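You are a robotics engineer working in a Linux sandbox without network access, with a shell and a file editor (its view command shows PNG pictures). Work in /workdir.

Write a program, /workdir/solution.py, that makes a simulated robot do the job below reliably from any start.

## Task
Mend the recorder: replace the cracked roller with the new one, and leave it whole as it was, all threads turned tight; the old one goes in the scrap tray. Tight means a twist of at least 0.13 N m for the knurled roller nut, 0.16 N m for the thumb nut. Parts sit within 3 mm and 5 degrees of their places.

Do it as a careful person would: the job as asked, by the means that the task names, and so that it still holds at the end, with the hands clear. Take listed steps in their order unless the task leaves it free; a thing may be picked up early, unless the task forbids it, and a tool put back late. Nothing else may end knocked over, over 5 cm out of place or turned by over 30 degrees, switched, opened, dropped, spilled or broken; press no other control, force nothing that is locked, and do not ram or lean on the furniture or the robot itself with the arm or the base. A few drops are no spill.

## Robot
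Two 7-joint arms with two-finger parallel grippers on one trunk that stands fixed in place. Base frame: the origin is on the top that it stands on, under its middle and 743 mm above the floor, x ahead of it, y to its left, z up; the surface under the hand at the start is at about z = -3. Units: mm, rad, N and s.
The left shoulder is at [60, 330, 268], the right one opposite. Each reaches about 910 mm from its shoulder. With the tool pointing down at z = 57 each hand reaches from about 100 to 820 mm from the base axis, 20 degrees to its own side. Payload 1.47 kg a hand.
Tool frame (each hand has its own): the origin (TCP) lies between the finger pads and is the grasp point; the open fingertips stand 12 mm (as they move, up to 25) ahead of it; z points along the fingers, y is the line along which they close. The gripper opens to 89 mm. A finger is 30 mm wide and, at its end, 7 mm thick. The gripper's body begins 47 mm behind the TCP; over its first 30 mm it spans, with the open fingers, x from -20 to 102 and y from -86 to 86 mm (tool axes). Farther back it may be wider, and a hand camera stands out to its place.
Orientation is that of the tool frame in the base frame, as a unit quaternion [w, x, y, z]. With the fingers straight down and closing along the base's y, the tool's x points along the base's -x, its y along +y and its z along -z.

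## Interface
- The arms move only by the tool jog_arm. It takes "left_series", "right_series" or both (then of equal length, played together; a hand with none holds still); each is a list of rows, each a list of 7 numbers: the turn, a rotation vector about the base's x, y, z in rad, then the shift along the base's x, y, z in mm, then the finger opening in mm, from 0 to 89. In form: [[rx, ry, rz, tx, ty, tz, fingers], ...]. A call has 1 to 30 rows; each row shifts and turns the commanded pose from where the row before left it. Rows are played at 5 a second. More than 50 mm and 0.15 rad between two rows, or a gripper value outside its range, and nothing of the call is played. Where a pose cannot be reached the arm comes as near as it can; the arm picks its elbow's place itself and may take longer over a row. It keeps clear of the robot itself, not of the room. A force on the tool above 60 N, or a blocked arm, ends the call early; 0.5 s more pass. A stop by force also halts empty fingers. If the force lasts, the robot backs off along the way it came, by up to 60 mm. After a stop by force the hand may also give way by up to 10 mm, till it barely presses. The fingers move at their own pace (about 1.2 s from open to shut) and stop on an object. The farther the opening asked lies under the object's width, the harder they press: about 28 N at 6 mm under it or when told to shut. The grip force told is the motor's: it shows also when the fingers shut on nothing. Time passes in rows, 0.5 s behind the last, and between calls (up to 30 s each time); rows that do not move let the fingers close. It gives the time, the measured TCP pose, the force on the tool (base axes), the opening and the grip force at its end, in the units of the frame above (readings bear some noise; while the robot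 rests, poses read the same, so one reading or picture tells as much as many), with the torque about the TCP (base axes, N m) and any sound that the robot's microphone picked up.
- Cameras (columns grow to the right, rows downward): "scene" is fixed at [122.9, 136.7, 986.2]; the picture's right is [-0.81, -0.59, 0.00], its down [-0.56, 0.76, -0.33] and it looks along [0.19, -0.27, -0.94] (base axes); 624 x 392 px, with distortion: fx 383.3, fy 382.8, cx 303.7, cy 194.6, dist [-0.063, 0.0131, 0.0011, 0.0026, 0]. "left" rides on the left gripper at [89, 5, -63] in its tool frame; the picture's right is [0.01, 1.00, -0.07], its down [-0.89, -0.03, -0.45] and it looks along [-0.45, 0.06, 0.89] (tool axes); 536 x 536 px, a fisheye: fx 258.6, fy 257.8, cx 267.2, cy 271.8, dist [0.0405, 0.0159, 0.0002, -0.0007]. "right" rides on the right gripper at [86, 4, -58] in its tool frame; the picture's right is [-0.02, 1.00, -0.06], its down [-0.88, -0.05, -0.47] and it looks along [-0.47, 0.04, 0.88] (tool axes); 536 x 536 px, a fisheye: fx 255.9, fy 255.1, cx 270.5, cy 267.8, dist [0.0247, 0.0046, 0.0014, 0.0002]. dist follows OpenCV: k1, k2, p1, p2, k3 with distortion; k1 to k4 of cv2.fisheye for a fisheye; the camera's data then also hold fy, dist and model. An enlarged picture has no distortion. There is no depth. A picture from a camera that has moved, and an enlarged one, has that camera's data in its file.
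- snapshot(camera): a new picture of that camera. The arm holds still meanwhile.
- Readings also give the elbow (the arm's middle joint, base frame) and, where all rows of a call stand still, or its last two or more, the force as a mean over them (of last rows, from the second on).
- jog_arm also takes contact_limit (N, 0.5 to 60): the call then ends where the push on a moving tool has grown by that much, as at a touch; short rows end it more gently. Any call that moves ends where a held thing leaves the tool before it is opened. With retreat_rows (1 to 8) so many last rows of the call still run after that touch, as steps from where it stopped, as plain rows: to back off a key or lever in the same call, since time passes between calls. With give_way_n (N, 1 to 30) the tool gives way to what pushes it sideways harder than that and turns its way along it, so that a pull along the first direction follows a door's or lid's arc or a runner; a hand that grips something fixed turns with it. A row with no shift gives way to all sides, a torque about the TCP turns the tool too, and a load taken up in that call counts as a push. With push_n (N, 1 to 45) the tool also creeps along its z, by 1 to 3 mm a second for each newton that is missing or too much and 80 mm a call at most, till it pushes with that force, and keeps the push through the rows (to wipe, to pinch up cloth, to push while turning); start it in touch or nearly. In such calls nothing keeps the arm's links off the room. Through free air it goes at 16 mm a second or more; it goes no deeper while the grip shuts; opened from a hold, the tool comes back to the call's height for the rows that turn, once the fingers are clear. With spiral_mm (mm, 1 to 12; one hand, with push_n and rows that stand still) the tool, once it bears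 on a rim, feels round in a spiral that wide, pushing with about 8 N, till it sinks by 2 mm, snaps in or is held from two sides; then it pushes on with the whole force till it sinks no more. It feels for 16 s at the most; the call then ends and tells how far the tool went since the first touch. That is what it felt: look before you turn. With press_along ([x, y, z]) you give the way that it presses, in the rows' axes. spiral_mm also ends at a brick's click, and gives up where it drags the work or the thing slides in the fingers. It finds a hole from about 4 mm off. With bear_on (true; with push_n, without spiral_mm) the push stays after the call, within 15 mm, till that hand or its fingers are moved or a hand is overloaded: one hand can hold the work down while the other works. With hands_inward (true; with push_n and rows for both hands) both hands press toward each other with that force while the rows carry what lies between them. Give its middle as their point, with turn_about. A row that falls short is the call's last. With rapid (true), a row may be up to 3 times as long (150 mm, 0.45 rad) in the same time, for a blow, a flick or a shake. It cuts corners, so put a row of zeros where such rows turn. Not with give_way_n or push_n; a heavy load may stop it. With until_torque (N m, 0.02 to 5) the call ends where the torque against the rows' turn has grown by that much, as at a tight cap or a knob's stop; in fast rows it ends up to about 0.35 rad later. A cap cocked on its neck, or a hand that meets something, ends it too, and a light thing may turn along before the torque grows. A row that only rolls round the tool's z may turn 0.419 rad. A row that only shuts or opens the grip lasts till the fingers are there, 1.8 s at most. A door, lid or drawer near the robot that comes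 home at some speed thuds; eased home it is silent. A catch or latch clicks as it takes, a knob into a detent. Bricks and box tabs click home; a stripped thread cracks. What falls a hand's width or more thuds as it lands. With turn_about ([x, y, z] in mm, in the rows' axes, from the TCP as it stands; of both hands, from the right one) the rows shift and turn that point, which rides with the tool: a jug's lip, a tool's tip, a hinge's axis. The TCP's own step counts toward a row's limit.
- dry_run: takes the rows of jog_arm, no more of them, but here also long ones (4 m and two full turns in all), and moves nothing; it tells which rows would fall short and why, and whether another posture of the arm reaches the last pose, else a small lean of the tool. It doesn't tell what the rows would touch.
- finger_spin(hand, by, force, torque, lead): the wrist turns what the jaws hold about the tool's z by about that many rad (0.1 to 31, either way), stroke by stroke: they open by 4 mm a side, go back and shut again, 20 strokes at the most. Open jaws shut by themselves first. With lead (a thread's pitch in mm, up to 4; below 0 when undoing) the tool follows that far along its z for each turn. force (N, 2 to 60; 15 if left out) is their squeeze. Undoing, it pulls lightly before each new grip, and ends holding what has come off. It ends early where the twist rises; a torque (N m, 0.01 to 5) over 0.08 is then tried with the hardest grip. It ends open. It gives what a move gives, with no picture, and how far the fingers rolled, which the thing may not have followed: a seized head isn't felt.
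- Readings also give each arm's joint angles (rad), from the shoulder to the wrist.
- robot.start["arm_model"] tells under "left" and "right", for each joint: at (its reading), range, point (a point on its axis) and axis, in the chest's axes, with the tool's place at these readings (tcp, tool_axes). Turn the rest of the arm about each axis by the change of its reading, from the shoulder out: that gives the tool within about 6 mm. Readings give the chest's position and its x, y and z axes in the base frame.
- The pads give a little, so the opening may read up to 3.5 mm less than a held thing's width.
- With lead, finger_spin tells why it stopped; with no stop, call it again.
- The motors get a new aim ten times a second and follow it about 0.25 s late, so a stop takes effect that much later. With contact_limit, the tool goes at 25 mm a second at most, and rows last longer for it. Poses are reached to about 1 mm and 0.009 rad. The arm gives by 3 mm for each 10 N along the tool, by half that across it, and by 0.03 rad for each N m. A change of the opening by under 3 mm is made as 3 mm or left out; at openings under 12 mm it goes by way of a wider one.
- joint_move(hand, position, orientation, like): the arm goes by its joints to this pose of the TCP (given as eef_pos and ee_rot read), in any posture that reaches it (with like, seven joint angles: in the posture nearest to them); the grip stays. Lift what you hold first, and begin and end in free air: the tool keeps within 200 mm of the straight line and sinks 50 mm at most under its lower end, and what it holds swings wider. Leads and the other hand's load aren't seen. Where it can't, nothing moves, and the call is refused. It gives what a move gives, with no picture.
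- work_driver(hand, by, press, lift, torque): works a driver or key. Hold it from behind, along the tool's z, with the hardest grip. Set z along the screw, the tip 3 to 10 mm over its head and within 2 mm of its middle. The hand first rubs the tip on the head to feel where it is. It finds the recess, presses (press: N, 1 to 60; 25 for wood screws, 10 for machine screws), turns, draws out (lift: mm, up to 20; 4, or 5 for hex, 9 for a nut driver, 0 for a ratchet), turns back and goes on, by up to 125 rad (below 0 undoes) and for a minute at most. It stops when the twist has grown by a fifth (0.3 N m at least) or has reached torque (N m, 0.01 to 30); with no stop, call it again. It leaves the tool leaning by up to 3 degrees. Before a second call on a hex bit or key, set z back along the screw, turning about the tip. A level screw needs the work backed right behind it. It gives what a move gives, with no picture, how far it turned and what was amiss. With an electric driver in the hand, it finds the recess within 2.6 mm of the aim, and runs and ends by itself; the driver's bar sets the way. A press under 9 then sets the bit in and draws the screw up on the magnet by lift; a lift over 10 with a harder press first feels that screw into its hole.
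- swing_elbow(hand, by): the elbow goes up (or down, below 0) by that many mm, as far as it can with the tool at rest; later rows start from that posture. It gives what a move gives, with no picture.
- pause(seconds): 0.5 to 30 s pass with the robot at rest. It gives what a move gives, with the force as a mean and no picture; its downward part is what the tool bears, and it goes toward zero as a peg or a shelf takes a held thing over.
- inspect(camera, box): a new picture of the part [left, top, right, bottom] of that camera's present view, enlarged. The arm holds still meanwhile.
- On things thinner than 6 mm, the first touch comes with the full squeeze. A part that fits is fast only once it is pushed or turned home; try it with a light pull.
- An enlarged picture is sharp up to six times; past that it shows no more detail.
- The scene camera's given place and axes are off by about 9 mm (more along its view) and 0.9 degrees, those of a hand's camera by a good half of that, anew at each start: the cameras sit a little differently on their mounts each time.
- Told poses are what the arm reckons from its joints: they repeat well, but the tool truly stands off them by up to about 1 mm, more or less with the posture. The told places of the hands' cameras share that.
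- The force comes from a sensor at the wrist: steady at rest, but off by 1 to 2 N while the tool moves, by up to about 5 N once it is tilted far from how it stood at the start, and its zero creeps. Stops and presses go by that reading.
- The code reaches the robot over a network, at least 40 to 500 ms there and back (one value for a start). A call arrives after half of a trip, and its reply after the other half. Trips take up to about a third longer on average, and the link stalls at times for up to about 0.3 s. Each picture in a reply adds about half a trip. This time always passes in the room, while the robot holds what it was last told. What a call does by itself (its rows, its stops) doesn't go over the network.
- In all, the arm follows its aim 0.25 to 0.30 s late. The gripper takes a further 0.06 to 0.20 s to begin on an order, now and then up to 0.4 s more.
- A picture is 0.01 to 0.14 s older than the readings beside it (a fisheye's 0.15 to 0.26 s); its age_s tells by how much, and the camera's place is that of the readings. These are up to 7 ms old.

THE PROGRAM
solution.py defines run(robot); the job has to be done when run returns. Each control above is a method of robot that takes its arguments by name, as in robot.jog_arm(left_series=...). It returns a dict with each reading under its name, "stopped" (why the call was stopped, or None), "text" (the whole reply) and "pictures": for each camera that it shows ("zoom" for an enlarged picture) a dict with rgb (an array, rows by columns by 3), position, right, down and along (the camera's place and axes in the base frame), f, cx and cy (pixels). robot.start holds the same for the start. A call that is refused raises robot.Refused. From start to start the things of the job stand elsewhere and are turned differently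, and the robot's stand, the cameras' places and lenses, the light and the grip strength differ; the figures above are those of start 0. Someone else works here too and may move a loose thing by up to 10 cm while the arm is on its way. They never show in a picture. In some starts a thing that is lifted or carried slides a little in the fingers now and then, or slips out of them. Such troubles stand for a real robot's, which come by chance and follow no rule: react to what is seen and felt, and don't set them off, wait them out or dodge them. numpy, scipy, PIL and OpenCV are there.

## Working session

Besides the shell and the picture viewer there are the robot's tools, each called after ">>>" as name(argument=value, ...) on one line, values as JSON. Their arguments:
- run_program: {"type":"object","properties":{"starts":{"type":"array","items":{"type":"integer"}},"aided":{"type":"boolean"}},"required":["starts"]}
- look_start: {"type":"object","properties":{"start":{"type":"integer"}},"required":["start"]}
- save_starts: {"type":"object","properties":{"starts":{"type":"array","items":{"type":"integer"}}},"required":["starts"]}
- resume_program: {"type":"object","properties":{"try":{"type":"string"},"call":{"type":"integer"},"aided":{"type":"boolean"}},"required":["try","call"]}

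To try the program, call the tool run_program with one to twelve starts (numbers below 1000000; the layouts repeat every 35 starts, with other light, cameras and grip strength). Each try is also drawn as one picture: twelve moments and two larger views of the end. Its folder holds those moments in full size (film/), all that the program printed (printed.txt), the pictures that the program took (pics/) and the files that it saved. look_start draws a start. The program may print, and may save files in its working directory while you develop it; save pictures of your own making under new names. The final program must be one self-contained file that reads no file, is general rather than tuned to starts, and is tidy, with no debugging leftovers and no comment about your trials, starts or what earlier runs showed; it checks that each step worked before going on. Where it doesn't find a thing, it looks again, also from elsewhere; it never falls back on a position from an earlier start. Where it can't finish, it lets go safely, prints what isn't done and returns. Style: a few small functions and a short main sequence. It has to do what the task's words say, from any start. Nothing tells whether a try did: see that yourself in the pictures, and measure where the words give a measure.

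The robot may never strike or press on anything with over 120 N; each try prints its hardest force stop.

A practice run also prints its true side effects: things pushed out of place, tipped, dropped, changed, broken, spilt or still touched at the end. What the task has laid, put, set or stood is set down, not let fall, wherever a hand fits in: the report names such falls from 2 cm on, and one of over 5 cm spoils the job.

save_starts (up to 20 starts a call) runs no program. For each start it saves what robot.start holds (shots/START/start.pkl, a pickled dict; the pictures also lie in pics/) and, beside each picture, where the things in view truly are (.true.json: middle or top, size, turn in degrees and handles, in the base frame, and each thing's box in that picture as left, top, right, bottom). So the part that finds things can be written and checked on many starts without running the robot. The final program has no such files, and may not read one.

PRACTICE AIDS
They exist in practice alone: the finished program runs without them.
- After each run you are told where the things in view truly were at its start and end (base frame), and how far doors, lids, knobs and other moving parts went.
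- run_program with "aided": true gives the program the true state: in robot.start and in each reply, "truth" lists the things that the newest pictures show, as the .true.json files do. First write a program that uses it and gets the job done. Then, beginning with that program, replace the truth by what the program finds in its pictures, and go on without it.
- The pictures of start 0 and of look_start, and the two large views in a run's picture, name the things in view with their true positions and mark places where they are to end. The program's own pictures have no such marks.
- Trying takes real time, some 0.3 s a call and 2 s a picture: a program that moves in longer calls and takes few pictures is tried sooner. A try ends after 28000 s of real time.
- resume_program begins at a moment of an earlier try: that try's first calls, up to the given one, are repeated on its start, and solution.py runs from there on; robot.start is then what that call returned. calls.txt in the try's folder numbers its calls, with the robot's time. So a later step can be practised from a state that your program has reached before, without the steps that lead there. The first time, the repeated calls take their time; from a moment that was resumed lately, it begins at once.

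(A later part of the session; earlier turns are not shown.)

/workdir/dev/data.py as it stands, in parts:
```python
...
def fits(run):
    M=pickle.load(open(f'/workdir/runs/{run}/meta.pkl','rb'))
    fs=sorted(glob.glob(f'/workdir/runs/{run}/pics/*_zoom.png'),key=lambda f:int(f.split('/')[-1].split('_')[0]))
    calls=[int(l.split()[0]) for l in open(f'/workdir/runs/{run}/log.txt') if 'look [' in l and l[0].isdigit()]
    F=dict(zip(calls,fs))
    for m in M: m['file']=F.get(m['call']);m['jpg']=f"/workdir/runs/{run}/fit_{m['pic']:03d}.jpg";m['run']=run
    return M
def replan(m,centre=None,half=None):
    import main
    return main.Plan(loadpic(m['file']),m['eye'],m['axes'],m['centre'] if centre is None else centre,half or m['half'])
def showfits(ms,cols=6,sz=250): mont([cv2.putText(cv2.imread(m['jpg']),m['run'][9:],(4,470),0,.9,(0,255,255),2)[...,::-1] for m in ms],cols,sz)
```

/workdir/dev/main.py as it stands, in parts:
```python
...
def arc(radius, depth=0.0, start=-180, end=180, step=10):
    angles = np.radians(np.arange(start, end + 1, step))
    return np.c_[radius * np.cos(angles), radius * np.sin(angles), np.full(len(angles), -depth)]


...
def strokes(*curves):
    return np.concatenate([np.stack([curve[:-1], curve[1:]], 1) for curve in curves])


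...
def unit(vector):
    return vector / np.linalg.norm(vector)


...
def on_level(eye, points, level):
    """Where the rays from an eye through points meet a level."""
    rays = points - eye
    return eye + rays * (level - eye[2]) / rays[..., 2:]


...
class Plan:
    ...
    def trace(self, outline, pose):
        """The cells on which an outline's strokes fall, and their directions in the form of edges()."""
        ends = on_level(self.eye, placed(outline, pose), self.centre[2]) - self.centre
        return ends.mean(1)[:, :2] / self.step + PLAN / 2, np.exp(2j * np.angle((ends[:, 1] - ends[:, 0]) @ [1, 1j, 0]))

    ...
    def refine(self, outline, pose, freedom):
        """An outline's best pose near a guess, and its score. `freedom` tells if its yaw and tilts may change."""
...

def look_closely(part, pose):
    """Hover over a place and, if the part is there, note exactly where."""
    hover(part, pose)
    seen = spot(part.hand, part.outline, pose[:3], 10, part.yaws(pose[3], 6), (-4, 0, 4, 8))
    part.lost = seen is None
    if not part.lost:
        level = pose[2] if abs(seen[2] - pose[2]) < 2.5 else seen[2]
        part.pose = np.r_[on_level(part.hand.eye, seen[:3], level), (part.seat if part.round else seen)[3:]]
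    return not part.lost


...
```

```bash
cd /workdir && cat dev/data.py; for r in runs/018*; do echo $r; grep -B1 -A3 -h "put_on>touch>feel" $r/log.txt | sed -E 's/stopped in row ([0-9]+) \((left|right) hand\): (.{22}).*/STOP\1/; s/, /,/g; s/ +/ /g; s/tl \[[^]]*\]//; s/put_on>//; s/j7 [-0-9.]+//' | grep -v "screw_down>steer" | cut -d' ' -f1,4- | paste - - - - - | sed -E 's/[a-z_>]+ \[/[/g; s/op [0-9.]+//g; s/Mz [-0-9.]+//g; s/ +/ /g'; done
```

```text
import pickle,glob,json,cv2,numpy as np
from scipy.spatial.transform import Rotation as Rot
def loadpic(f):
    p=json.load(open(f[:-4]+'.json'))
    p={k:(np.array(v) if isinstance(v,list) else v) for k,v in p.items()}
    p['rgb']=cv2.imread(f)[...,::-1].copy();p['file']=f;return p
def load(run):
    M=pickle.load(open(f'/workdir/runs/{run}/meta.pkl','rb'))
    fs=[f for f in sorted(glob.glob(f'/workdir/runs/{run}/pics/*.png'),key=lambda f:int(f.split('/')[-1].split('_')[0])) if '/000_' not in f]
    assert len(fs)==len(M),(len(fs),len(M))
    out=[]
    for m,f in zip(M,fs):
        p=loadpic(f);p.update(m);p['rot']=Rot.from_quat(m['quat']);out.append(p)
    return out
def mont(ims,cols,sz,name='m'):
    ims=[cv2.resize(np.ascontiguousarray(i).astype(np.uint8),(sz,sz),interpolation=cv2.INTER_AREA) for i in ims]
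    while len(ims)%cols: ims.append(np.zeros_like(ims[0]))
    cv2.imwrite(f'/workdir/dev/{name}.png',np.vstack([np.hstack(ims[i:i+cols]) for i in range(0,len(ims),cols)])[...,::-1])
def overlay(plan,outline,pose,text=''):
    im=np.clip(255*(plan.rgb/255)**.7,0,255).astype(np.uint8).copy()
    for c in plan.trace(outline,pose)[0]: cv2.circle(im,(int(np.clip(c[1],-1e4,1e4)*16),int(np.clip(c[0],-1e4,1e4)*16)),22,(0,255,0),-1,cv2.LINE_AA,4)
    cv2.putText(im,text,(4,26),0,.9,(0,255,255),2);return im
def cam(p,fix):
    return p['position']+p['rot'].apply(fix[:3]),Rot.from_rotvec(p['rot'].apply(fix[3:])).apply([p['right'],p['down'],p['along']])
def rdmap(items,rs,ds,a0,a1):
    """mean edge score of arcs over (radius, depth); items = (plan, pose, k)"""
    from see import strokes,arc,ndimage
    S=np.zeros((len(ds),len(rs)))
    for pl,pose,k in items:
        f=pl.edges(pl.blur);u=strokes(arc(1,0,a0,a1))
        for i,d in enumerate(ds):
            o=(u[None]*rs[:,None,None,None]-[0,0,d]).reshape(-1,2,3)*k
            c,dr=pl.trace(o,pose);S[i]+=(ndimage.map_coordinates(f,c.T,order=1)/dr).real.reshape(len(rs),-1).mean(1)
    S/=len(items)
    pk=np.argwhere((S==ndimage.maximum_filter(S,7))&(S>.3))
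    return sorted([(round(float(S[i,j]),2),round(float(rs[j]),2),round(float(ds[i]),2)) for i,j in pk],reverse=True)[:8]
def pinhole(p,at,fov=100,n=900):
    import coarse
    a=np.array(at)-p['position'];a/=np.linalg.norm(a);r=np.cross(p['down'],a);r/=np.linalg.norm(r);d=np.cross(a,r);f=n/2/np.tan(np.radians(fov/2))
    v,u=np.indices((n,n));P=p['position']+100*(a+((u-n/2)/f)[...,None]*r+((v-n/2)/f)[...,None]*d)
    return dict(p,rgb=cv2.remap(p['rgb'],coarse.project(p,P).astype(np.float32),None,cv2.INTER_CUBIC),right=r,down=d,along=a,f=f,cx=n/2,cy=n/2)
def fits(run):
    M=pickle.load(open(f'/workdir/runs/{run}/meta.pkl','rb'))
    fs=sorted(glob.glob(f'/workdir/runs/{run}/pics/*_zoom.png'),key=lambda f:int(f.split('/')[-1].split('_')[0]))
    calls=[int(l.split()[0]) for l in open(f'/workdir/runs/{run}/log.txt') if 'look [' in l and l[0].isdigit()]
    F=dict(zip(calls,fs))
    for m in M: m['file']=F.get(m['call']);m['jpg']=f"/workdir/runs/{run}/fit_{m['pic']:03d}.jpg";m['run']=run
    return M
def replan(m,centre=None,half=None):
    import main
    return main.Plan(loadpic(m['file']),m['eye'],m['axes'],m['centre'] if centre is None else centre,half or m['half'])
def showfits(ms,cols=6,sz=250): mont([cv2.putText(cv2.imread(m['jpg']),m['run'][9:],(4,470),0,.9,(0,255,255),2)[...,::-1] for m in ms],cols,sz)
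runs/018_start0
362 [308.5,4.9,140.1] F [0.0,0.1,1.2] 	363 [308.4,5.0,140.0] F [0.1,0.2,0.8] STOP2	365 [307.8,2.8,139.5] F [-1.6,-1.6,4.2] 	366 [308.5,4.6,143.3] F [0.3,0.1,0.1] 	--
398 [310.4,5.5,139.9] F [0.3,0.2,0.3] 	399 [309.8,4.4,137.4] F [2.0,-1.9,0.2] STOP4	401 [309.5,4.6,136.2] F [-0.5,1.1,6.9] 	402 [309.5,4.6,136.2] F [2.1,-2.1,0.8] STOP4	--
486 [313.3,108.7,162.9] F [0.3,0.3,-0.2] 	487 [313.8,108.2,158.8] F [0.2,0.2,0.6] STOP5	489 [313.4,107.8,158.0] F [-2.0,2.2,5.5] 	490 [313.4,107.8,158.0] F [0.0,0.4,-0.1] STOP5	--
552 [307.1,-35.7,164.1] F [0.4,0.3,-0.1] 	553 [307.4,-36.1,159.3] F [0.4,0.1,0.6] STOP5	555 [306.8,-36.2,158.1] F [-0.9,2.5,5.6] 	556 [306.8,-36.2,158.1] F [0.6,0.1,0.3] STOP4	
runs/018_start15
369 [313.6,15.7,139.8] F [0.0,-0.1,0.2] 	370 [314.0,15.4,133.9] F [0.1,-0.1,0.9] STOP7	372 [315.9,14.0,133.4] F [5.0,-1.7,2.2] 	373 [315.8,14.0,133.4] F [3.5,-2.4,-0.6] STOP3	--
456 [329.3,111.4,158.9] F [0.0,-0.2,0.0] 	457 [329.7,111.4,153.4] F [0.4,0.2,0.4] STOP6	459 [330.1,111.8,152.5] F [-1.8,0.8,5.6] 	460 [330.1,111.8,152.5] F [0.0,-0.1,0.2] STOP5	--
514 [309.6,-26.3,160.0] F [-0.4,-0.4,-0.2] 	515 [309.9,-26.1,154.3] F [-0.1,-0.6,0.6] STOP6	517 [309.6,-26.7,153.5] F [-0.9,1.9,5.7] 	518 [309.6,-26.7,153.6] F [0.2,-0.4,0.2] STOP5	
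runs/018_start17
324 [316.4,97.2,128.2] F [-0.4,0.4,-0.5] 	325 [318.2,96.7,122.4] F [4.3,-0.2,-1.7] STOP7	327 [317.7,95.6,121.4] F [2.2,2.5,3.5] 	328 [317.7,95.6,121.4] F [0.6,0.3,-0.1] STOP4	--
414 [308.2,191.8,147.6] F [-0.1,0.3,-0.5] 	415 [308.3,191.1,141.4] F [0.0,-0.1,0.1] STOP6	417 [308.3,190.2,140.3] F [-2.8,-2.1,5.1] 	418 [308.3,190.3,140.3] F [0.0,0.1,0.1] STOP3	--
480 [321.5,58.7,148.8] F [-0.3,0.3,-0.5] 	481 [321.9,58.7,141.6] F [-0.2,0.0,0.1] STOP7	483 [321.6,57.8,140.5] F [-1.0,-1.4,4.5] 	484 [321.6,57.7,140.5] F [0.1,-0.2,0.0] STOP5	
runs/018_start2
364 [300.4,70.0,137.4] F [-0.2,0.0,-0.1] 	365 [300.7,69.9,134.6] F [0.0,0.0,0.8] STOP5	367 [300.2,65.8,134.5] F [-1.7,-2.8,6.4] 	368 [300.4,67.9,137.5] F [0.1,-0.2,0.1] 	--
398 [301.9,69.5,137.8] F [0.1,0.1,0.0] 	399 [302.8,68.7,132.5] F [2.5,-1.5,-0.4] STOP6	401 [302.5,68.7,131.9] F [1.7,1.3,5.3] 	402 [302.4,68.7,131.9] F [1.0,-0.5,0.7] STOP3	--
486 [314.1,165.8,159.5] F [0.1,0.1,0.2] 	487 [314.8,166.4,153.1] F [0.5,0.5,0.5] STOP7	489 [314.5,166.7,152.4] F [1.1,3.8,6.3] 	490 [314.5,166.7,152.4] F [3.3,2.0,1.2] STOP2	--
547 [297.3,29.0,159.3] F [0.1,0.1,0.0] 	548 [297.9,28.2,152.7] F [0.4,-0.9,0.9] STOP7	550 [298.2,28.4,151.9] F [-0.5,-0.9,4.6] 	551 [298.2,28.4,152.0] F [-0.1,-0.7,0.9] STOP3	
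runs/018_start22
332 [269.9,-6.8,140.7] F [0.1,-0.1,-0.1] 	333 [270.0,-7.1,135.5] F [-0.2,-0.5,0.6] STOP6	335 [270.1,-7.5,134.6] F [-0.4,-0.5,4.2] 	336 [270.1,-7.5,134.6] F [0.2,-1.0,0.4] STOP4	--
415 [278.9,94.6,162.8] F [-0.1,-0.3,-0.5] 	416 [279.1,94.4,157.2] F [-0.4,-0.1,-0.1] STOP6	418 [278.9,93.9,156.4] F [-1.4,2.2,5.9] 	419 [278.9,93.9,156.4] F [-0.1,-0.4,0.3] STOP5	--
477 [265.9,-48.4,163.3] F [-0.3,0.0,-0.4] 	478 [266.3,-48.9,159.4] F [-0.4,-0.3,-0.3] STOP5	480 [266.5,-49.0,157.1] F [-0.6,1.9,2.1] 	481 [266.5,-49.0,157.1] F [-0.1,0.2,-0.8] STOP4	
runs/018_start3
326 [296.3,110.2,142.1] F [-0.4,-0.8,0.1] 	327 [298.2,110.4,135.6] F [2.0,-1.8,-0.2] STOP7	329 [298.2,109.5,134.4] F [0.8,3.2,5.8] 	330 [298.1,109.5,134.4] F [3.9,0.7,0.4] STOP3	--
414 [277.1,212.8,164.2] F [-0.3,-0.8,-0.1] 	415 [278.5,212.6,158.1] F [-0.2,-0.9,0.8] STOP6	417 [278.4,211.8,157.0] F [2.1,3.2,5.9] 	418 [278.4,211.8,157.0] F [0.4,-1.1,1.2] STOP3	--
472 [306.5,67.8,164.2] F [0.0,-0.9,0.0] 	473 [306.9,67.4,158.2] F [0.1,-1.5,0.5] STOP6	475 [306.6,67.4,157.2] F [-2.8,1.4,6.7] 	476 [306.6,67.4,157.2] F [-0.2,-0.7,0.8] STOP5	
runs/018_start32
326 [290.6,36.1,139.4] F [0.0,1.5,-0.6] 	327 [290.6,35.6,135.1] F [0.0,1.1,-0.1] STOP5	329 [290.4,35.3,134.1] F [-4.4,0.3,5.5] 	330 [290.4,35.3,134.1] F [-0.3,0.7,0.0] STOP3	--
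421 [303.1,136.0,162.5] F [-0.5,1.2,-0.9] 	422 [302.8,136.0,155.7] F [-0.9,0.7,-0.2] STOP7	424 [302.6,135.8,154.8] F [-3.3,2.2,6.3] 	425 [302.6,135.8,154.8] F [-0.6,0.7,-0.2] STOP5	--
477 [284.8,-4.9,161.0] F [-0.5,0.4,-1.7] 	478 [285.6,-5.1,155.5] F [-0.1,0.9,-0.4] STOP6	480 [285.5,-5.4,154.3] F [1.1,3.2,3.3] 	481 [285.5,-5.3,154.3] F [0.2,1.7,-0.6] STOP4	
runs/018_start8
347 [290.8,95.4,151.0] F [-0.8,0.4,0.4] 	348 [291.7,94.6,148.5] F [1.4,-0.4,0.5] STOP5	350 [291.8,94.0,146.6] F [1.6,-0.8,2.4] 	351 [291.7,94.0,146.6] F [3.1,-1.7,0.2] STOP3	--
439 [268.6,201.8,175.4] F [-1.5,-0.3,0.1] 	440 [269.0,202.1,169.4] F [-1.7,0.1,0.4] STOP5	442 [269.1,202.2,168.7] F [-7.3,-1.0,7.2] 	443 [269.1,202.2,168.7] F [-0.8,-0.2,1.1] STOP5	--
504 [301.9,51.4,174.5] F [-1.1,0.2,0.5] 	505 [302.1,50.7,169.0] F [-0.9,0.1,1.4] STOP6	507 [302.2,50.8,168.0] F [-2.6,2.8,7.4] 	508 [302.2,50.8,168.0] F [-1.0,0.2,1.6] STOP6	--
623 [301.6,51.6,178.1] F [-1.4,0.3,1.1] 	624 [301.9,51.1,171.6] F [-1.3,-0.2,1.1] STOP7	626 [302.1,50.5,170.8] F [-3.1,1.5,7.4] 	627 [302.1,50.5,170.8] F [-0.6,-0.2,1.3] STOP5	
```

```bash
cd /workdir/dev && python3 -c "
from data import *
ms=[]
for s in (0,15,17,2,3,8):
    M=[m for m in fits(f'018_start{s}') if 'find_seat' in m['where'] and m['part'] in ('new roller','washer','roller nut')]
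    for m in M: print(s,m['part'],m['pic'],(m['pose'][:3]-m['centre']).round(1),round(m['score'],2))
    ms+=M[:4]+[M[-1]]*(4-len(M[:4]))
showfits(ms,4,300)
"
```

```text
0 new roller 38 [-0.1  1.1  0.6] 0.62
0 washer 45 [0.3 2.1 0.9] 0.78
0 roller nut 49 [ 0.9 -6.2 -6.6] 0.36
0 roller nut 50 [-2.   0.7  1.5] 0.77
0 roller nut 54 [1.7 6.  6.3] 0.55
15 new roller 38 [-0.   2.   2.4] 0.68
15 washer 45 [-0.3  2.2  1.5] 0.74
15 washer 50 [0.1 1.1 2.7] 0.76
15 roller nut 54 [ -0.4 -11.7 -13.1] 0.4
15 roller nut 55 [-1.7  0.3 -0.5] 0.69
17 new roller 38 [-0.1  0.7 -0.5] 0.66
17 washer 43 [0.1 2.7 1.5] 0.79
17 roller nut 47 [  2.  -13.7 -16.9] 0.41
17 roller nut 48 [-1.8  0.1  1.1] 0.72
2 new roller 44 [0.5 1.4 2.1] 0.68
2 washer 51 [-0.4  0.7 -0.1] 0.67
2 roller nut 55 [-0.   0.7  0.5] 0.76
2 roller nut 59 [-0.3  0.9  1.1] 0.77
3 new roller 38 [-1.5  2.4  1.9] 0.77
3 washer 43 [-0.7  1.5  1.5] 0.83
3 roller nut 47 [-4.3 16.3 23.3] 0.42
3 roller nut 48 [-2.3 -1.5  1.2] 0.83
8 new roller 38 [-1.   2.6  2. ] 0.76
8 washer 43 [-0.4  2.8  1.5] 0.79
8 roller nut 47 [-0.4  1.5  0.3] 0.7
```

View /workdir/dev/m.png

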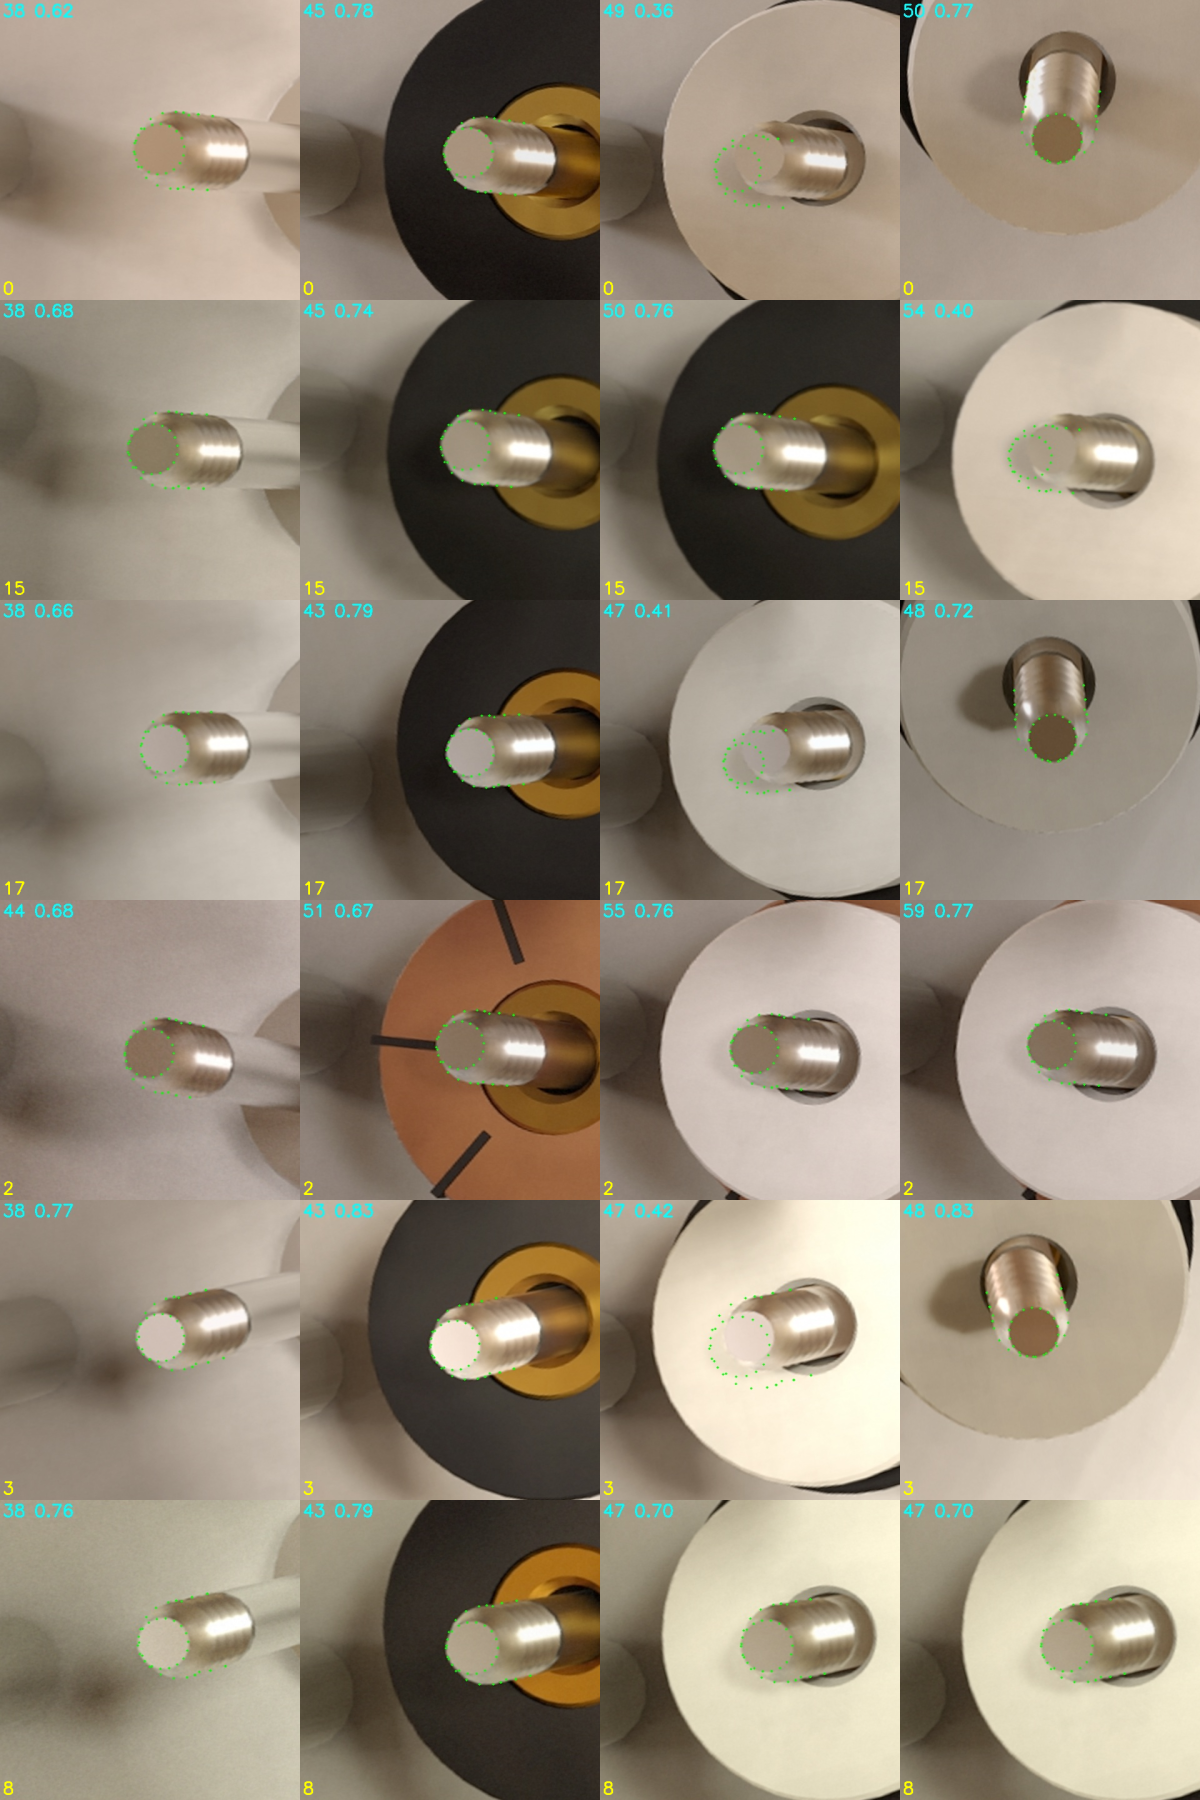

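```bash
cd /workdir/dev && cat > t1.py <<'E'
from data import *
import re,sys
np.set_printoptions(precision=2,suppress=True)
for s in (0,15,17,2,3,8,22,32):
    run=f'018_start{s}';M=fits(run)
    cal=[l for l in open(f'/workdir/runs/{run}/log.txt') if l.startswith('CAL left')][0]
    z0=float(re.findall(r'\[([^]]*)\]',cal)[2].split()[2]);k=float(cal.split()[-1])
    out=[]
    for part in ('roller nut','left thumb nut','right thumb nut'):
        P=[m for m in M if m['part']==part]
        pin=[m for m in P if 'find_seat' in m['where'] and m['score']>.6][-1]; nut=P[-1]
        e,p=pin['eye'],pin['pose'][:3];r=p-e;n=nut['pose'][:3]
        n2=nut['eye']+(n-nut['eye'])*(nut['centre'][2]-nut['eye'][2])/(n[2]-nut['eye'][2])
        t=(n2[:2]-e[:2])@r[:2]/(r[:2]@r[:2]);q=e+t*r
        out.append(f"{part[:5]} h {(q[2]-z0)/k:6.1f} miss {np.linalg.norm(q[:2]-n2[:2]):.2f} nutdz {n[2]-nut['centre'][2]:5.2f} first {P[0]['pose'][2]-P[0]['centre'][2]:5.2f}")
    W=[m for m in M if m['part']=='washer' and 'find_seat' in m['where']][-1];N=[m for m in M if m['part']=='roller nut' and 'find_seat' in m['where'] and m['score']>.6][0]
    r1,r2=W['pose'][:3]-W['eye'],N['pose'][:3]-N['eye']
    t=np.linalg.lstsq(np.c_[r1,-r2],N['eye']-W['eye'],rcond=None)[0];a,b=W['eye']+t[0]*r1,N['eye']+t[1]*r2
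    print(s,*out,'tri %.1f %.2f'%(((a+b)[2]/2-z0)/k,np.linalg.norm(a-b)) if np.linalg.norm(W['eye']-N['eye'])>50 else '',sep=' | ')
E
python3 t1.py; cd ..; for r in runs/018*; do echo $r $(grep -h "CAL left" $r/log.txt | sed 's/.*\] \[//') $(grep -h -m1 "TRUE recorder \[" $r/log.txt | sed 's/.*tilt//') $(grep -h -m2 "TRUE thumb" $r/log.txt | sed 's/.*tilt//')  $(grep -h -m1 "TRUE nylon" $r/log.txt | sed 's/.*tilt//') $(grep -h "take_off washer" $r/log.txt | sed 's/.*seat//'); grep -h "calibrate>touch" $r/log.txt | grep stopped | cut -c1-130; done
```

```text
0 | rolle h   99.3 miss 0.52 nutdz -0.52 first -0.89 | left  h  123.8 miss 0.38 nutdz -0.16 first -0.20 | right h  123.6 miss 0.26 nutdz -0.32 first -0.72 | tri 99.4 0.01
15 | rolle h  100.1 miss 0.01 nutdz -0.52 first -0.55 | left  h  123.1 miss 0.11 nutdz  0.36 first -0.65 | right h  124.1 miss 0.39 nutdz -0.55 first -0.02 | tri 99.6 1.00
17 | rolle h  100.1 miss 1.20 nutdz -0.84 first -0.80 | left  h  124.4 miss 0.00 nutdz  0.11 first -0.44 | right h  124.2 miss 0.35 nutdz -0.16 first -0.32 | tri 99.0 0.04
2 | rolle h  101.8 miss 0.54 nutdz -1.81 first -0.21 | left  h  124.6 miss 0.06 nutdz -0.11 first -1.71 | right h  124.2 miss 0.22 nutdz -0.37 first -0.26 | 
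3 | rolle h  100.2 miss 0.33 nutdz -1.07 first -0.92 | left  h  125.4 miss 0.75 nutdz -1.48 first -0.30 | right h  124.2 miss 0.58 nutdz -0.64 first  0.16 | tri 98.8 0.04
8 | rolle h  100.9 miss 0.10 nutdz -1.01 first -1.23 | left  h  124.4 miss 0.36 nutdz -0.04 first  0.03 | right h  124.1 miss 0.62 nutdz -0.21 first -0.75 | 
22 | rolle h  101.0 miss 0.03 nutdz -0.55 first -0.55 | left  h  122.4 miss 0.00 nutdz  0.89 first -0.02 | right h  124.4 miss 0.11 nutdz -0.79 first  0.89 | 
32 | rolle h  100.9 miss 0.05 nutdz -0.47 first -0.15 | left  h  124.2 miss 0.24 nutdz  0.58 first  0.59 | right h  123.6 miss 0.30 nutdz  0.23 first  0.13 | 
runs/018_start0 310.86 33.81 8.43 -0.04 0. 0. ] k 1.0001 0 [8.0, 132.0] 0 [124.0, 137.0] 0 [124.0, 137.0] 0 [97.0, 102.0] [309.55 3.74 102.64 -0.04 0. 0. ]
24 33.5 l calibrate>calibrate>touch>feel [308.2, -39.0, 161.7] tl [4 2] j7 -2.208 op 0.0 F [-0.2, 0.2, 0.9] Mz 0.01 stopped in row
47 61.5 r calibrate>calibrate>touch>feel [308.3, -38.9, 160.6] tl [-2  0] j7 -1.963 op 0.0 F [0.0, -0.3, 0.9] Mz 0.0 stopped in ro
runs/018_start15 321.34 41.98 9.59 -0.13 0. 0. ] k 0.9663 0 [9.0, 129.0] 0 [121.0, 134.0] 0 [121.0, 134.0] 0 [95.0, 100.0] [317.52 13.15 100.61 -0.13 0. 0. ]
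25 33.6 l calibrate>calibrate>touch>feel [312.5, -27.1, 158.5] tl [-2  0] j7 -2.332 op 0.0 F [-0.1, 0.3, 0.6] Mz 0.0 stopped in ro
48 62.4 r calibrate>calibrate>touch>feel [311.9, -28.1, 158.1] tl [2 0] j7 -1.915 op 0.0 F [-0.2, 0.6, 0.1] Mz 0.0 stopped in row 
runs/018_start17 316.95 122.99 2.12 0.11 0. 0. ] k 0.9250 0 [2.0, 117.0] 0 [109.0, 122.0] 0 [109.0, 122.0] 0 [84.0, 89.0] [319.89 95.3 89.25 0.11 0. 0. ]
25 45.1 l calibrate>calibrate>touch>feel [323.7, 55.5, 145.7] tl [-2  4] j7 -2.145 op 0.0 F [-0.3, -0.1, 0.3] Mz 0.01 stopped in r
48 81.4 r calibrate>calibrate>touch>feel [324.7, 56.2, 145.9] tl [0 0] j7 -2.279 op 0.0 F [0.0, -0.4, 0.6] Mz 0.01 stopped in row 
runs/018_start2 306.37 97.43 9.85 -0.11 0. 0. ] k 0.9581 0 [10.0, 128.0] 0 [120.0, 133.0] 0 [120.0, 133.0] 0 [94.0, 99.0] [303.07 68.78 100.1 -0.11 0. 0. ]
25 35.3 l calibrate>calibrate>touch>feel [298.5, 27.9, 157.7] tl [-4  0] j7 -2.335 op 0.0 F [-0.3, 0.1, 0.8] Mz 0.01 stopped in ro
48 62.0 r calibrate>calibrate>touch>feel [297.7, 28.0, 157.2] tl [ 4 -4] j7 -2.019 op 0.0 F [-0.3, -0.1, 0.9] Mz 0.01 stopped in r
runs/018_start22 273.23 22.07 9.48 -0.09 0. 0. ] k 0.9873 0 [9.0, 132.0] 0 [124.0, 137.0] 0 [124.0, 137.0] 0 [97.0, 102.0] [270.58 -7.53 102.48 -0.09 0. 0. ]
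25 33.2 l calibrate>calibrate>touch>feel [266.8, -49.3, 161.1] tl [-2 -2] j7 -2.176 op 0.0 F [-0.3, -0.2, 0.7] Mz 0.01 stopped in 
48 63.0 r calibrate>calibrate>touch>feel [267.0, -48.6, 160.7] tl [-4  0] j7 -1.517 op 0.0 F [0.0, -0.2, 0.5] Mz 0.01 stopped in r
runs/018_start3 294.8 140.6 7.1 0.19 0. 0. ] k 1.0158 0 [6.0, 133.0] 0 [125.0, 138.0] 0 [125.0, 138.0] 0 [97.0, 102.0] [300.49 110.56 102.79 0.19 0. 0. ]
25 37.8 l calibrate>calibrate>touch>feel [308.6, 67.9, 162.4] tl [-2  0] j7 -2.29 op 0.0 F [-0.2, 0.1, 0.6] Mz 0.0 stopped in row 
48 68.0 r calibrate>calibrate>touch>feel [308.2, 68.2, 161.4] tl [-4 -2] j7 -2.32 op 0.0 F [-0.2, -0.3, 1.2] Mz 0.01 stopped in ro
runs/018_start32 294.43 64.46 10.06 -0.12 0. 0. ] k 0.9782 0 [10.0, 131.0] 0 [123.0, 136.0] 0 [123.0, 136.0] 0 [97.0, 102.0] [290.92 35.22 102.2 -0.12 0. 0. ]
24 44.7 l calibrate>calibrate>touch>feel [286.2, -5.9, 160.5] tl [-2 -2] j7 -2.327 op 0.0 F [0.2, 0.3, 0.7] Mz 0.01 stopped in row
47 81.6 r calibrate>calibrate>touch>feel [286.3, -5.5, 160.5] tl [0 0] j7 -1.941 op 0.0 F [-0.3, 0.2, 0.5] Mz 0.0 stopped in row 1
runs/018_start8 285.42 125.22 11.53 0.22 0. 0. ] k 1.0722 0 [11.0, 144.0] 0 [135.0, 149.0] 0 [135.0, 149.0] 0 [106.0, 112.0] [292.35 93.7 112.53 0.22 0. 0. ]
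24 44.7 l calibrate>calibrate>touch>feel [302.0, 49.3, 174.1] tl [-2  2] j7 -2.182 op 0.0 F [-1.0, 0.3, 0.6] Mz 0.0 stopped in row
47 86.7 r calibrate>calibrate>touch>feel [302.7, 49.2, 173.6] tl [-2  0] j7 -2.354 op 0.0 F [-0.2, -0.6, 0.7] Mz 0.01 stopped in r
```

```bash
cd /workdir/dev && cat > t2.py <<'E'
from data import *
import re,sys
np.set_printoptions(precision=1,suppress=True,linewidth=200)
for run in sorted(glob.glob(f'/workdir/runs/{sys.argv[1]}*')):
    run=run.split('/')[-1];M=fits(run)
    print(run,'hold',*[f"{m['part'][:6]}{(m['pose'][:3]-m['centre'])}{np.degrees(np.hypot(*m['pose'][4:])):.1f}d {m['score']:.2f}" for m in M if 'check_hold' in m['where']])
    print('    set',*[f"{m['part'][:6]}{(m['pose'][:3]-m['centre'])}" for m in M if 'set_down' in m['where']])
E
python3 t2.py 018 | sed 's/  */ /g; s/\[ /[/g'; cd ..; for r in runs/018*; do echo $r $(grep -h "set_down>touch" $r/log.txt | grep stopped | sed -E 's/[^[]*\[[^,]*,[^,]*, ([^]]*)\].*/\1/') "spirals" $(grep -c "first touch" $r/log.txt); done; grep -h "first touch" runs/018*/log.txt | cut -c1-260
```

```text
018_start0 hold new ro[-0.2 -0.4 0.3]0.8d 0.82 washer[0.2 0.6 -0.9]0.5d 0.72 roller[0.3 -0.4 -0. ]0.2d 0.59 roller[0.2 -0.1 -0.1]0.2d 0.67 head c[0.2 0.8 -0.4]0.1d 0.63 left t[0.7 -0.4 -0.4]0.3d 0.64 right [1.2 -1.4 -1.1]0.4d 0.65
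 set right [-0.1 -0.3 -0.8] left t[0.2 -0.1 -0.6] head c[-0.1 -1.6 -0.4] roller[0.2 -0.2 -0.5] washer[-0.4 -0.5 0.4] cracke[-0.1 0.9 1.5] roller[-0.2 -5.9 -0.6]
018_start15 hold new ro[-0.4 -0.8 -1.1]0.6d 0.81 washer[0.2 -1.2 0.2]1.1d 0.62 washer[0.1 -1.3 -0.8]1.2d 0.62 roller[1.8 -2.5 -2.3]1.3d 0.53 head c[-0.2 0.3 -0.2]0.2d 0.55 left t[-0.1 0.4 0.5]0.4d 0.53 right [0.6 -1.3 -0.4]0.5d 0.53
 set right [-0.2 -0.3 -0.1] left t[-0.2 -0.7 0.2] head c[-0.1 -2.3 -0.1] roller[-0.4 -0.5 -0.4] washer[0.6 2.4 0.6] cracke[0.5 -0.8 0.8] washer[-0.4 0.4 0.8]
018_start17 hold new ro[0.1 0. -0.6]0.5d 0.80 washer[0.1 -0.5 0.6]0.5d 0.68 roller[2.1 -1.6 -2.5]2.0d 0.63 head c[0.1 0.1 0.1]0.4d 0.64 left t[0.9 -0.9 -0.7]0.4d 0.62 right [1.5 -1.1 -1.1]0.5d 0.64
 set right [-0.1 1.4 -0.6] left t[0.1 -1.3 -0.3] head c[0.2 0.2 0. ] roller[0.1 0.2 -0.6] washer[0.3 0.4 -0.1] cracke[0.6 -0.1 1.8]
018_start2 hold new ro[-0.1 -0.9 -0.8]1.6d 0.67 washer[-0.3 -0.7 -0.5]1.4d 0.63 roller[2.8 -0.9 -0.7]1.1d 0.71 roller[1.1 -0.4 -0.9]0.8d 0.70 head c[-0.1 0.5 -0.2]0.6d 0.66 left t[0. -0.4 -0.5]0.3d 0.61 right [0.2 -0.6 -0.2]0.6d 0.66
 set right [-0. -0.5 -0.2] left t[0.9 -0.2 0. ] head c[-0.4 -1.1 0.3] roller[0.4 0.5 -0.2] washer[-0.4 -0.1 0.5] cracke[0.6 0.4 0.5] roller[-0.5 -4.4 -0.3]
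018_start22 hold new ro[-0.5 -0.4 -0.7]0.2d 0.77 washer[0. -1.3 -0.5]1.2d 0.66 roller[0.5 -0.7 -1.5]1.5d 0.65 head c[0.3 0.8 -0.5]0.2d 0.66 left t[0.6 -0.3 -0.8]0.7d 0.64 right [0.2 -0.1 -1.2]1.0d 0.66
 set right [-0.2 -0.1 0.1] left t[-0.7 -1.8 0.1] head c[0.5 0.2 -0.2] roller[0.5 -0.6 0. ] washer[0.1 -0.4 0.7] cracke[-1.1 0.3 0.3]
018_start3 hold new ro[-0.5 1.8 -0.7]0.8d 0.79 washer[-0.4 -0.2 -1.1]0.8d 0.63 roller[2.4 -1. -1.6]0.8d 0.68 head c[0.4 -1.4 -0.8]0.6d 0.66 left t[1.9 -0.5 -1.3]0.4d 0.64 right [0.4 -0.6 -0.6]0.3d 0.65
 set right [-0.3 0.3 -0.8] left t[-0.3 -0.9 -1.2] head c[-0.4 0.2 -0.2] roller[-0.4 -0.3 -1. ] washer[-0.3 -1. -0.4] cracke[-1.3 0.6 -0.8]
018_start32 hold new ro[-0.5 -1.2 -1.1]0.4d 0.81 washer[0.1 1.1 0.6]0.3d 0.61 roller[0.1 -0.2 -0.4]0.3d 0.57 head c[0.1 -0. 0.6]0.9d 0.55 left t[0.2 -0.4 -0.2]0.4d 0.56 right [0.1 -0.2 0.2]0.4d 0.59
 set right [0.2 -0.2 0.5] left t[-0.3 -0. 0.6] head c[0.6 -0.9 0.7] roller[0.3 1. 0.1] washer[0.1 -0.7 1.1] cracke[-0.5 0.8 0.7]
018_start8 hold new ro[-0.5 -1.2 -2. ]0.3d 0.77 washer[-0.2 0.9 1.2]0.3d 0.62 roller[2.1 -0.1 -1.2]1.2d 0.64 head c[0.2 0. 1. ]0.4d 0.60 left t[-0.6 0.4 -0.4]0.2d 0.59 right [-0.5 0.3 0.3]0.3d 0.61 right [0.7 -0.3 -3. ]0.8d 0.68
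 set right [-0.2 0.9 -0.2] left t[-0.6 0.5 0.2] head c[0.1 1.1 1. ] roller[0.1 -0.2 0.1] washer[-0.5 0.6 1. ] cracke[-0.8 0.4 -1.1] right [0.3 1.4 0.4]
runs/018_start0 35.4 35.3 38.8 37.6 35.5 42.8 40.5 spirals 1
runs/018_start15 36.6 37.4 40.1 37.8 36.0 41.3 35.6 spirals 3
runs/018_start17 30.2 29.0 32.5 29.8 29.0 34.4 spirals 1
runs/018_start2 37.8 37.1 40.3 38.3 36.9 42.6 39.6 spirals 2
runs/018_start22 37.6 36.5 39.6 37.1 36.7 42.5 spirals 2
runs/018_start3 34.4 34.2 36.8 33.8 32.4 39.0 spirals 2
runs/018_start32 37.3 38.3 40.6 37.7 35.4 43.0 spirals 1
runs/018_start8 38.7 38.9 42.1 38.8 39.0 45.1 38.2 spirals 1
307 520.6 r put_on [309.6, 2.4, 106.5] tl [-3  6] j7 -0.616 op 32.0 F [1.1, 0.1, 0.6] Mz 0.0 the right tool went since the first touch: [-0.9, -2.0, -27.6] stopped in row 5 (right hand): it sank and bears again, or is held from two sides; the commanded pose is
273 459.7 r put_on [316.4, 12.6, 106.9] tl [ 1 -2] j7 -0.55 op 30.7 F [0.0, 0.2, 0.0] Mz 0.0 the right tool went since the first touch: [-1.0, -0.9, -26.3] stopped in row 5 (right hand): it sank and bears again, or is held from two sides; the commanded pose is
302 517.1 l put_on [317.5, 13.8, 120.3] tl [-9  8] j7 2.159 op 26.4 F [-0.4, 1.6, 9.6] Mz 0.0 the left tool went since the first touch: [0.4, -0.2, -0.1]
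341 574.6 l put_on [318.1, 13.6, 121.9] tl [-9  8] j7 2.149 op 26.4 F [-0.8, -0.8, 1.4] Mz 0.0 the left tool went since the first touch: [0.7, -0.6, 0.0] stopped in row 5 (left hand): it sank and bears again, or is held from two sides; the commanded pose is no
265 527.3 r put_on [320.2, 94.8, 96.6] tl [-1 -1] j7 -0.501 op 29.7 F [-0.3, -0.2, 0.7] Mz -0.01 the right tool went since the first touch: [-0.2, -1.4, -25.7] stopped in row 5 (right hand): it sank and bears again, or is held from two sides; the commanded pos
310 500.6 r put_on [302.8, 67.3, 106.4] tl [0 0] j7 -0.335 op 30.1 F [-0.5, -0.2, 0.5] Mz 0.0 the right tool went since the first touch: [-0.3, -1.8, -26.6] stopped in row 5 (right hand): it sank and bears again, or is held from two sides; the commanded pose i
339 541.7 l put_on [303.1, 68.9, 120.5] tl [-2 -4] j7 1.634 op 25.6 F [-0.2, -0.3, 1.2] Mz 0.0 the left tool went since the first touch: [-0.4, -1.6, -10.6] stopped in row 5 (left hand): it sank and bears again, or is held from two sides; the commanded pose is
281 475.9 r put_on [270.3, -8.6, 108.4] tl [3 0] j7 -0.211 op 30.8 F [-0.1, 0.6, 0.4] Mz -0.01 the right tool went since the first touch: [-0.6, -3.1, -27.8] stopped in row 5 (right hand): it sank and bears again, or is held from two sides; the commanded pose 
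308 523.2 l put_on [271.4, -6.6, 123.0] tl [-13   5] j7 1.937 op 26.7 F [-0.8, -0.3, 0.6] Mz 0.01 the left tool went since the first touch: [0.7, -0.5, -4.4] stopped in row 5 (left hand): it sank and bears again, or is held from two sides; the commanded pose i
269 465.1 r put_on [300.0, 107.0, 107.2] tl [-2  1] j7 -0.586 op 32.5 F [-0.2, 0.7, 0.9] Mz 0.01 the right tool went since the first touch: [0.0, -2.2, -28.3] stopped in row 5 (right hand): it sank and bears again, or is held from two sides; the commanded pose
295 506.3 l put_on [299.9, 110.3, 123.6] tl [-3 -3] j7 1.752 op 27.7 F [-0.9, -1.0, 1.0] Mz 0.02 the left tool went since the first touch: [-0.7, -0.1, -10.0] stopped in row 5 (left hand): it sank and bears again, or is held from two sides; the commanded pose 
274 559.9 r put_on [290.5, 35.4, 109.2] tl [4 1] j7 -0.424 op 31.1 F [-0.1, 0.2, 0.9] Mz 0.01 the right tool went since the first touch: [-0.8, -1.5, -26.7] stopped in row 5 (right hand): it sank and bears again, or is held from two sides; the commanded pose i
286 615.2 r put_on [291.6, 93.5, 116.9] tl [1 4] j7 -0.62 op 34.0 F [0.0, -0.4, 0.8] Mz 0.02 the right tool went since the first touch: [-0.7, -3.6, -30.2] stopped in row 5 (right hand): it sank and bears again, or is held from two sides; the commanded pose is
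```

```bash
cd /workdir/dev && cat > t3.py <<'E'
from data import *
import main
np.set_printoptions(precision=0,suppress=True,linewidth=200)
for run in sorted(glob.glob(f'/workdir/runs/018*')):
    run=run.split('/')[-1];o=[]
    for m in fits(run):
        if m['part'] in('cracked roller','new roller') and 'look_closely' in m['where']:
            pl=replan(m);c=pl.trace(main.strokes(main.arc(11.5*m['k'])),m['pose'])[0].astype(int)
            rgb=np.median(pl.rgb[c[:,0],c[:,1]],0);o.append(f"{m['part'][:3]} {rgb.astype(int)} {rgb[0]/rgb[2]:.2f}")
    print(run,*o)
E
python3 t3.py
```

```text
018_start0 cra [139  78  40] 3.44 cra [145  81  40] 3.59 new [41 33 28] 1.47 new [31 25 22] 1.44
018_start15 cra [110  71  31] 3.50 cra [73 42 20] 3.68 new [9 7 5] 1.67 new [25 21 17] 1.41
018_start17 cra [143  78  38] 3.76 cra [77 33 16] 4.68 new [34 30 26] 1.31 new [25 22 19] 1.34
018_start2 cra [122  62  35] 3.45 cra [29 25 22] 1.28 cra [25 19 16] 1.50 new [153  96  69] 2.21 new [127  65  36] 3.46
018_start22 cra [131  75  41] 3.17 cra [64 32 19] 3.31 new [4 3 2] 2.24 new [30 26 22] 1.35
018_start3 cra [141  81  37] 3.77 cra [100  47  23] 4.31 new [43 36 30] 1.41 new [24 21 17] 1.46
018_start32 cra [148  78  31] 4.71 cra [82 35 15] 5.42 new [49 36 29] 1.68 new [35 27 21] 1.62
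018_start8 cra [162  84  38] 4.25 cra [105  40  19] 5.29 new [49 42 34] 1.41 new [29 24 20] 1.44
```

```bash
cd /workdir/dev && cat > t4.py <<'E'
from data import *
import main,sys
np.set_printoptions(precision=1,suppress=True,linewidth=200)
SH={'new roller':main.ROLLER,'washer':main.WASHER,'roller nut':main.ROLLER_NUT,'thumb nut':main.THUMB_NUT}
A=[m for run in sorted(glob.glob(f'/workdir/runs/018*')) for m in fits(run.split('/')[-1]) if 'check_hold' in m['where']]
for n,sh in SH.items():
    print(n)
    for m in A:
        if not m['part'].endswith(n): continue
        pl=replan(m);p=m['pose'].copy();p[4:]=0
        q,s=pl.refine(sh.outline*m['k'],p,(0,0,0))
        u=main.unit((m['eye']-m['centre'])*[1,1,0]);R=np.array([u,np.cross([0,0,1],u),[0,0,1]])
        print('  ',m['run'][9:],'tilt',R@(m['pose'][:3]-m['centre']),'%.2f'%m['score'],'flat',R@(q[:3]-m['centre']),'%.2f'%s,'level',(R@(main.on_level(m['eye'],q[:3],m['centre'][2])-m['centre']))[:2])
showfits([m for m in A if m['part']=='roller nut'][:8],4,300)
E
python3 t4.py
```

```text
new roller
   0 tilt [-0.4  0.1  0.3] 0.82 flat [-0.4  0.1  0.2] 0.81 level [-0.7  0.1]
   15 tilt [-0.8  0.3 -1.1] 0.81 flat [-0.8  0.3 -1. ] 0.79 level [0.4 0.3]
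   17 tilt [ 0.  -0.1 -0.6] 0.80 flat [ 0.1 -0.1 -0.5] 0.79 level [ 0.7 -0.1]
   2 tilt [-0.9 -0.  -0.8] 0.67 flat [-0.6  0.1 -0.8] 0.64 level [0.3 0.1]
   22 tilt [-0.4  0.5 -0.7] 0.77 flat [-0.4  0.6 -0.7] 0.77 level [0.4 0.5]
   3 tilt [ 1.9 -0.  -0.7] 0.79 flat [ 1.9 -0.1 -0.7] 0.77 level [ 2.8 -0.1]
   32 tilt [-1.3  0.4 -1.1] 0.81 flat [-1.2  0.4 -1. ] 0.81 level [-0.   0.4]
   8 tilt [-1.1  0.8 -2. ] 0.77 flat [-1.1  0.8 -2. ] 0.77 level [1.4 0.8]
washer
   0 tilt [ 0.6 -0.2 -0.9] 0.72 flat [ 0.9 -0.2 -0.5] 0.71 level [ 1.6 -0.2]
   15 tilt [-1.1 -0.3  0.2] 0.62 flat [-1.1 -0.3  0.4] 0.60 level [-1.5 -0.3]
   15 tilt [-1.3 -0.2 -0.8] 0.62 flat [-1.1 -0.2 -0.6] 0.60 level [-0.5 -0.2]
   17 tilt [-0.5 -0.1  0.6] 0.68 flat [-0.4 -0.   0.6] 0.67 level [-1.1 -0. ]
   2 tilt [-0.7  0.2 -0.5] 0.63 flat [0.2 0.2 0.5] 0.62 level [-0.3  0.2]
   22 tilt [-1.3 -0.1 -0.5] 0.66 flat [-0.  -0.2  0.9] 0.64 level [-0.9 -0.2]
   3 tilt [-0.1  0.4 -1.1] 0.63 flat [ 0.2  0.4 -0.7] 0.62 level [0.9 0.4]
   32 tilt [1.1 0.1 0.6] 0.61 flat [1.1 0.1 0.5] 0.61 level [0.5 0.1]
   8 tilt [0.9 0.1 1.2] 0.62 flat [1.3 0.1 1.5] 0.62 level [-0.3  0.1]
roller nut
   0 tilt [-0.5 -0.  -0. ] 0.59 flat [-0.6 -0.  -0.1] 0.58 level [-0.5 -0. ]
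   0 tilt [-0.2 -0.  -0.1] 0.67 flat [-0.  -0.   0.1] 0.67 level [-0.1 -0. ]
   15 tilt [-3.1  0.1 -2.3] 0.53 flat [-2.6  0.  -1.9] 0.52 level [-0.5  0. ]
   17 tilt [-2.6 -0.1 -2.5] 0.63 flat [-1.4 -0.1 -1.4] 0.58 level [ 0.3 -0.1]
   2 tilt [-2.9 -0.3 -0.7] 0.71 flat [-1.8 -0.3  0.2] 0.69 level [-2.1 -0.3]
   2 tilt [-1.1 -0.1 -0.9] 0.70 flat [-0.4 -0.1 -0.2] 0.69 level [-0.1 -0.1]
   22 tilt [-0.9  0.2 -1.5] 0.65 flat [ 0.5  0.2 -0.2] 0.62 level [0.8 0.2]
   3 tilt [-2.6  0.4 -1.6] 0.68 flat [-2.   0.3 -1.1] 0.66 level [-0.8  0.3]
   32 tilt [-0.2  0.1 -0.4] 0.57 flat [-0.3  0.1 -0.5] 0.57 level [0.2 0.1]
   8 tilt [-2.1 -0.3 -1.2] 0.64 flat [-0.8 -0.3 -0. ] 0.62 level [-0.8 -0.3]
thumb nut
   0 tilt [-0.8 -0.2 -0.4] 0.64 flat [-0.8 -0.2 -0.4] 0.64 level [-0.3 -0.2]
   0 tilt [-1.7 -0.7 -1.1] 0.65 flat [-1.4 -0.7 -0.8] 0.64 level [-0.4 -0.7]
   15 tilt [ 0.4 -0.3  0.5] 0.53 flat [ 0.  -0.2  0.2] 0.52 level [-0.2 -0.2]
   15 tilt [-1.4  0.1 -0.4] 0.53 flat [-1.8  0.1 -0.7] 0.52 level [-0.9  0.1]
   17 tilt [-1.3  0.4 -0.7] 0.62 flat [-1.2  0.4 -0.7] 0.61 level [-0.4  0.4]
   17 tilt [-1.8 -0.3 -1.1] 0.64 flat [-1.6 -0.3 -0.9] 0.63 level [-0.4 -0.3]
   2 tilt [-0.1  0.4 -0.5] 0.61 flat [ 0.1  0.4 -0.3] 0.61 level [0.4 0.4]
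   2 tilt [-0.5  0.3 -0.2] 0.66 flat [-0.   0.3  0.2] 0.66 level [-0.2  0.3]
   22 tilt [-0.6 -0.2 -0.8] 0.64 flat [ 0.2 -0.2 -0. ] 0.63 level [ 0.2 -0.2]
   22 tilt [-0.2 -0.2 -1.2] 0.66 flat [ 0.8 -0.1 -0.3] 0.65 level [ 1.1 -0.1]
   3 tilt [-2.   0.2 -1.3] 0.64 flat [-2.   0.2 -1.3] 0.64 level [-0.5  0.2]
   3 tilt [-0.6  0.3 -0.6] 0.65 flat [-0.7  0.3 -0.7] 0.65 level [0.1 0.3]
   32 tilt [-0.3  0.2 -0.2] 0.56 flat [-0.5  0.2 -0.4] 0.56 level [-0.1  0.2]
   32 tilt [-0.2  0.   0.2] 0.59 flat [-0.3  0.   0.2] 0.58 level [-0.5  0. ]
   8 tilt [ 0.7 -0.2 -0.4] 0.59 flat [ 1.  -0.2 -0. ] 0.59 level [ 1.1 -0.2]
   8 tilt [ 0.6 -0.   0.3] 0.61 flat [ 0.7 -0.   0.4] 0.61 level [ 0.3 -0. ]
   8 tilt [-0.8 -0.2 -3. ] 0.68 flat [-0.1 -0.2 -2.3] 0.66 level [ 2.5 -0.2]
```

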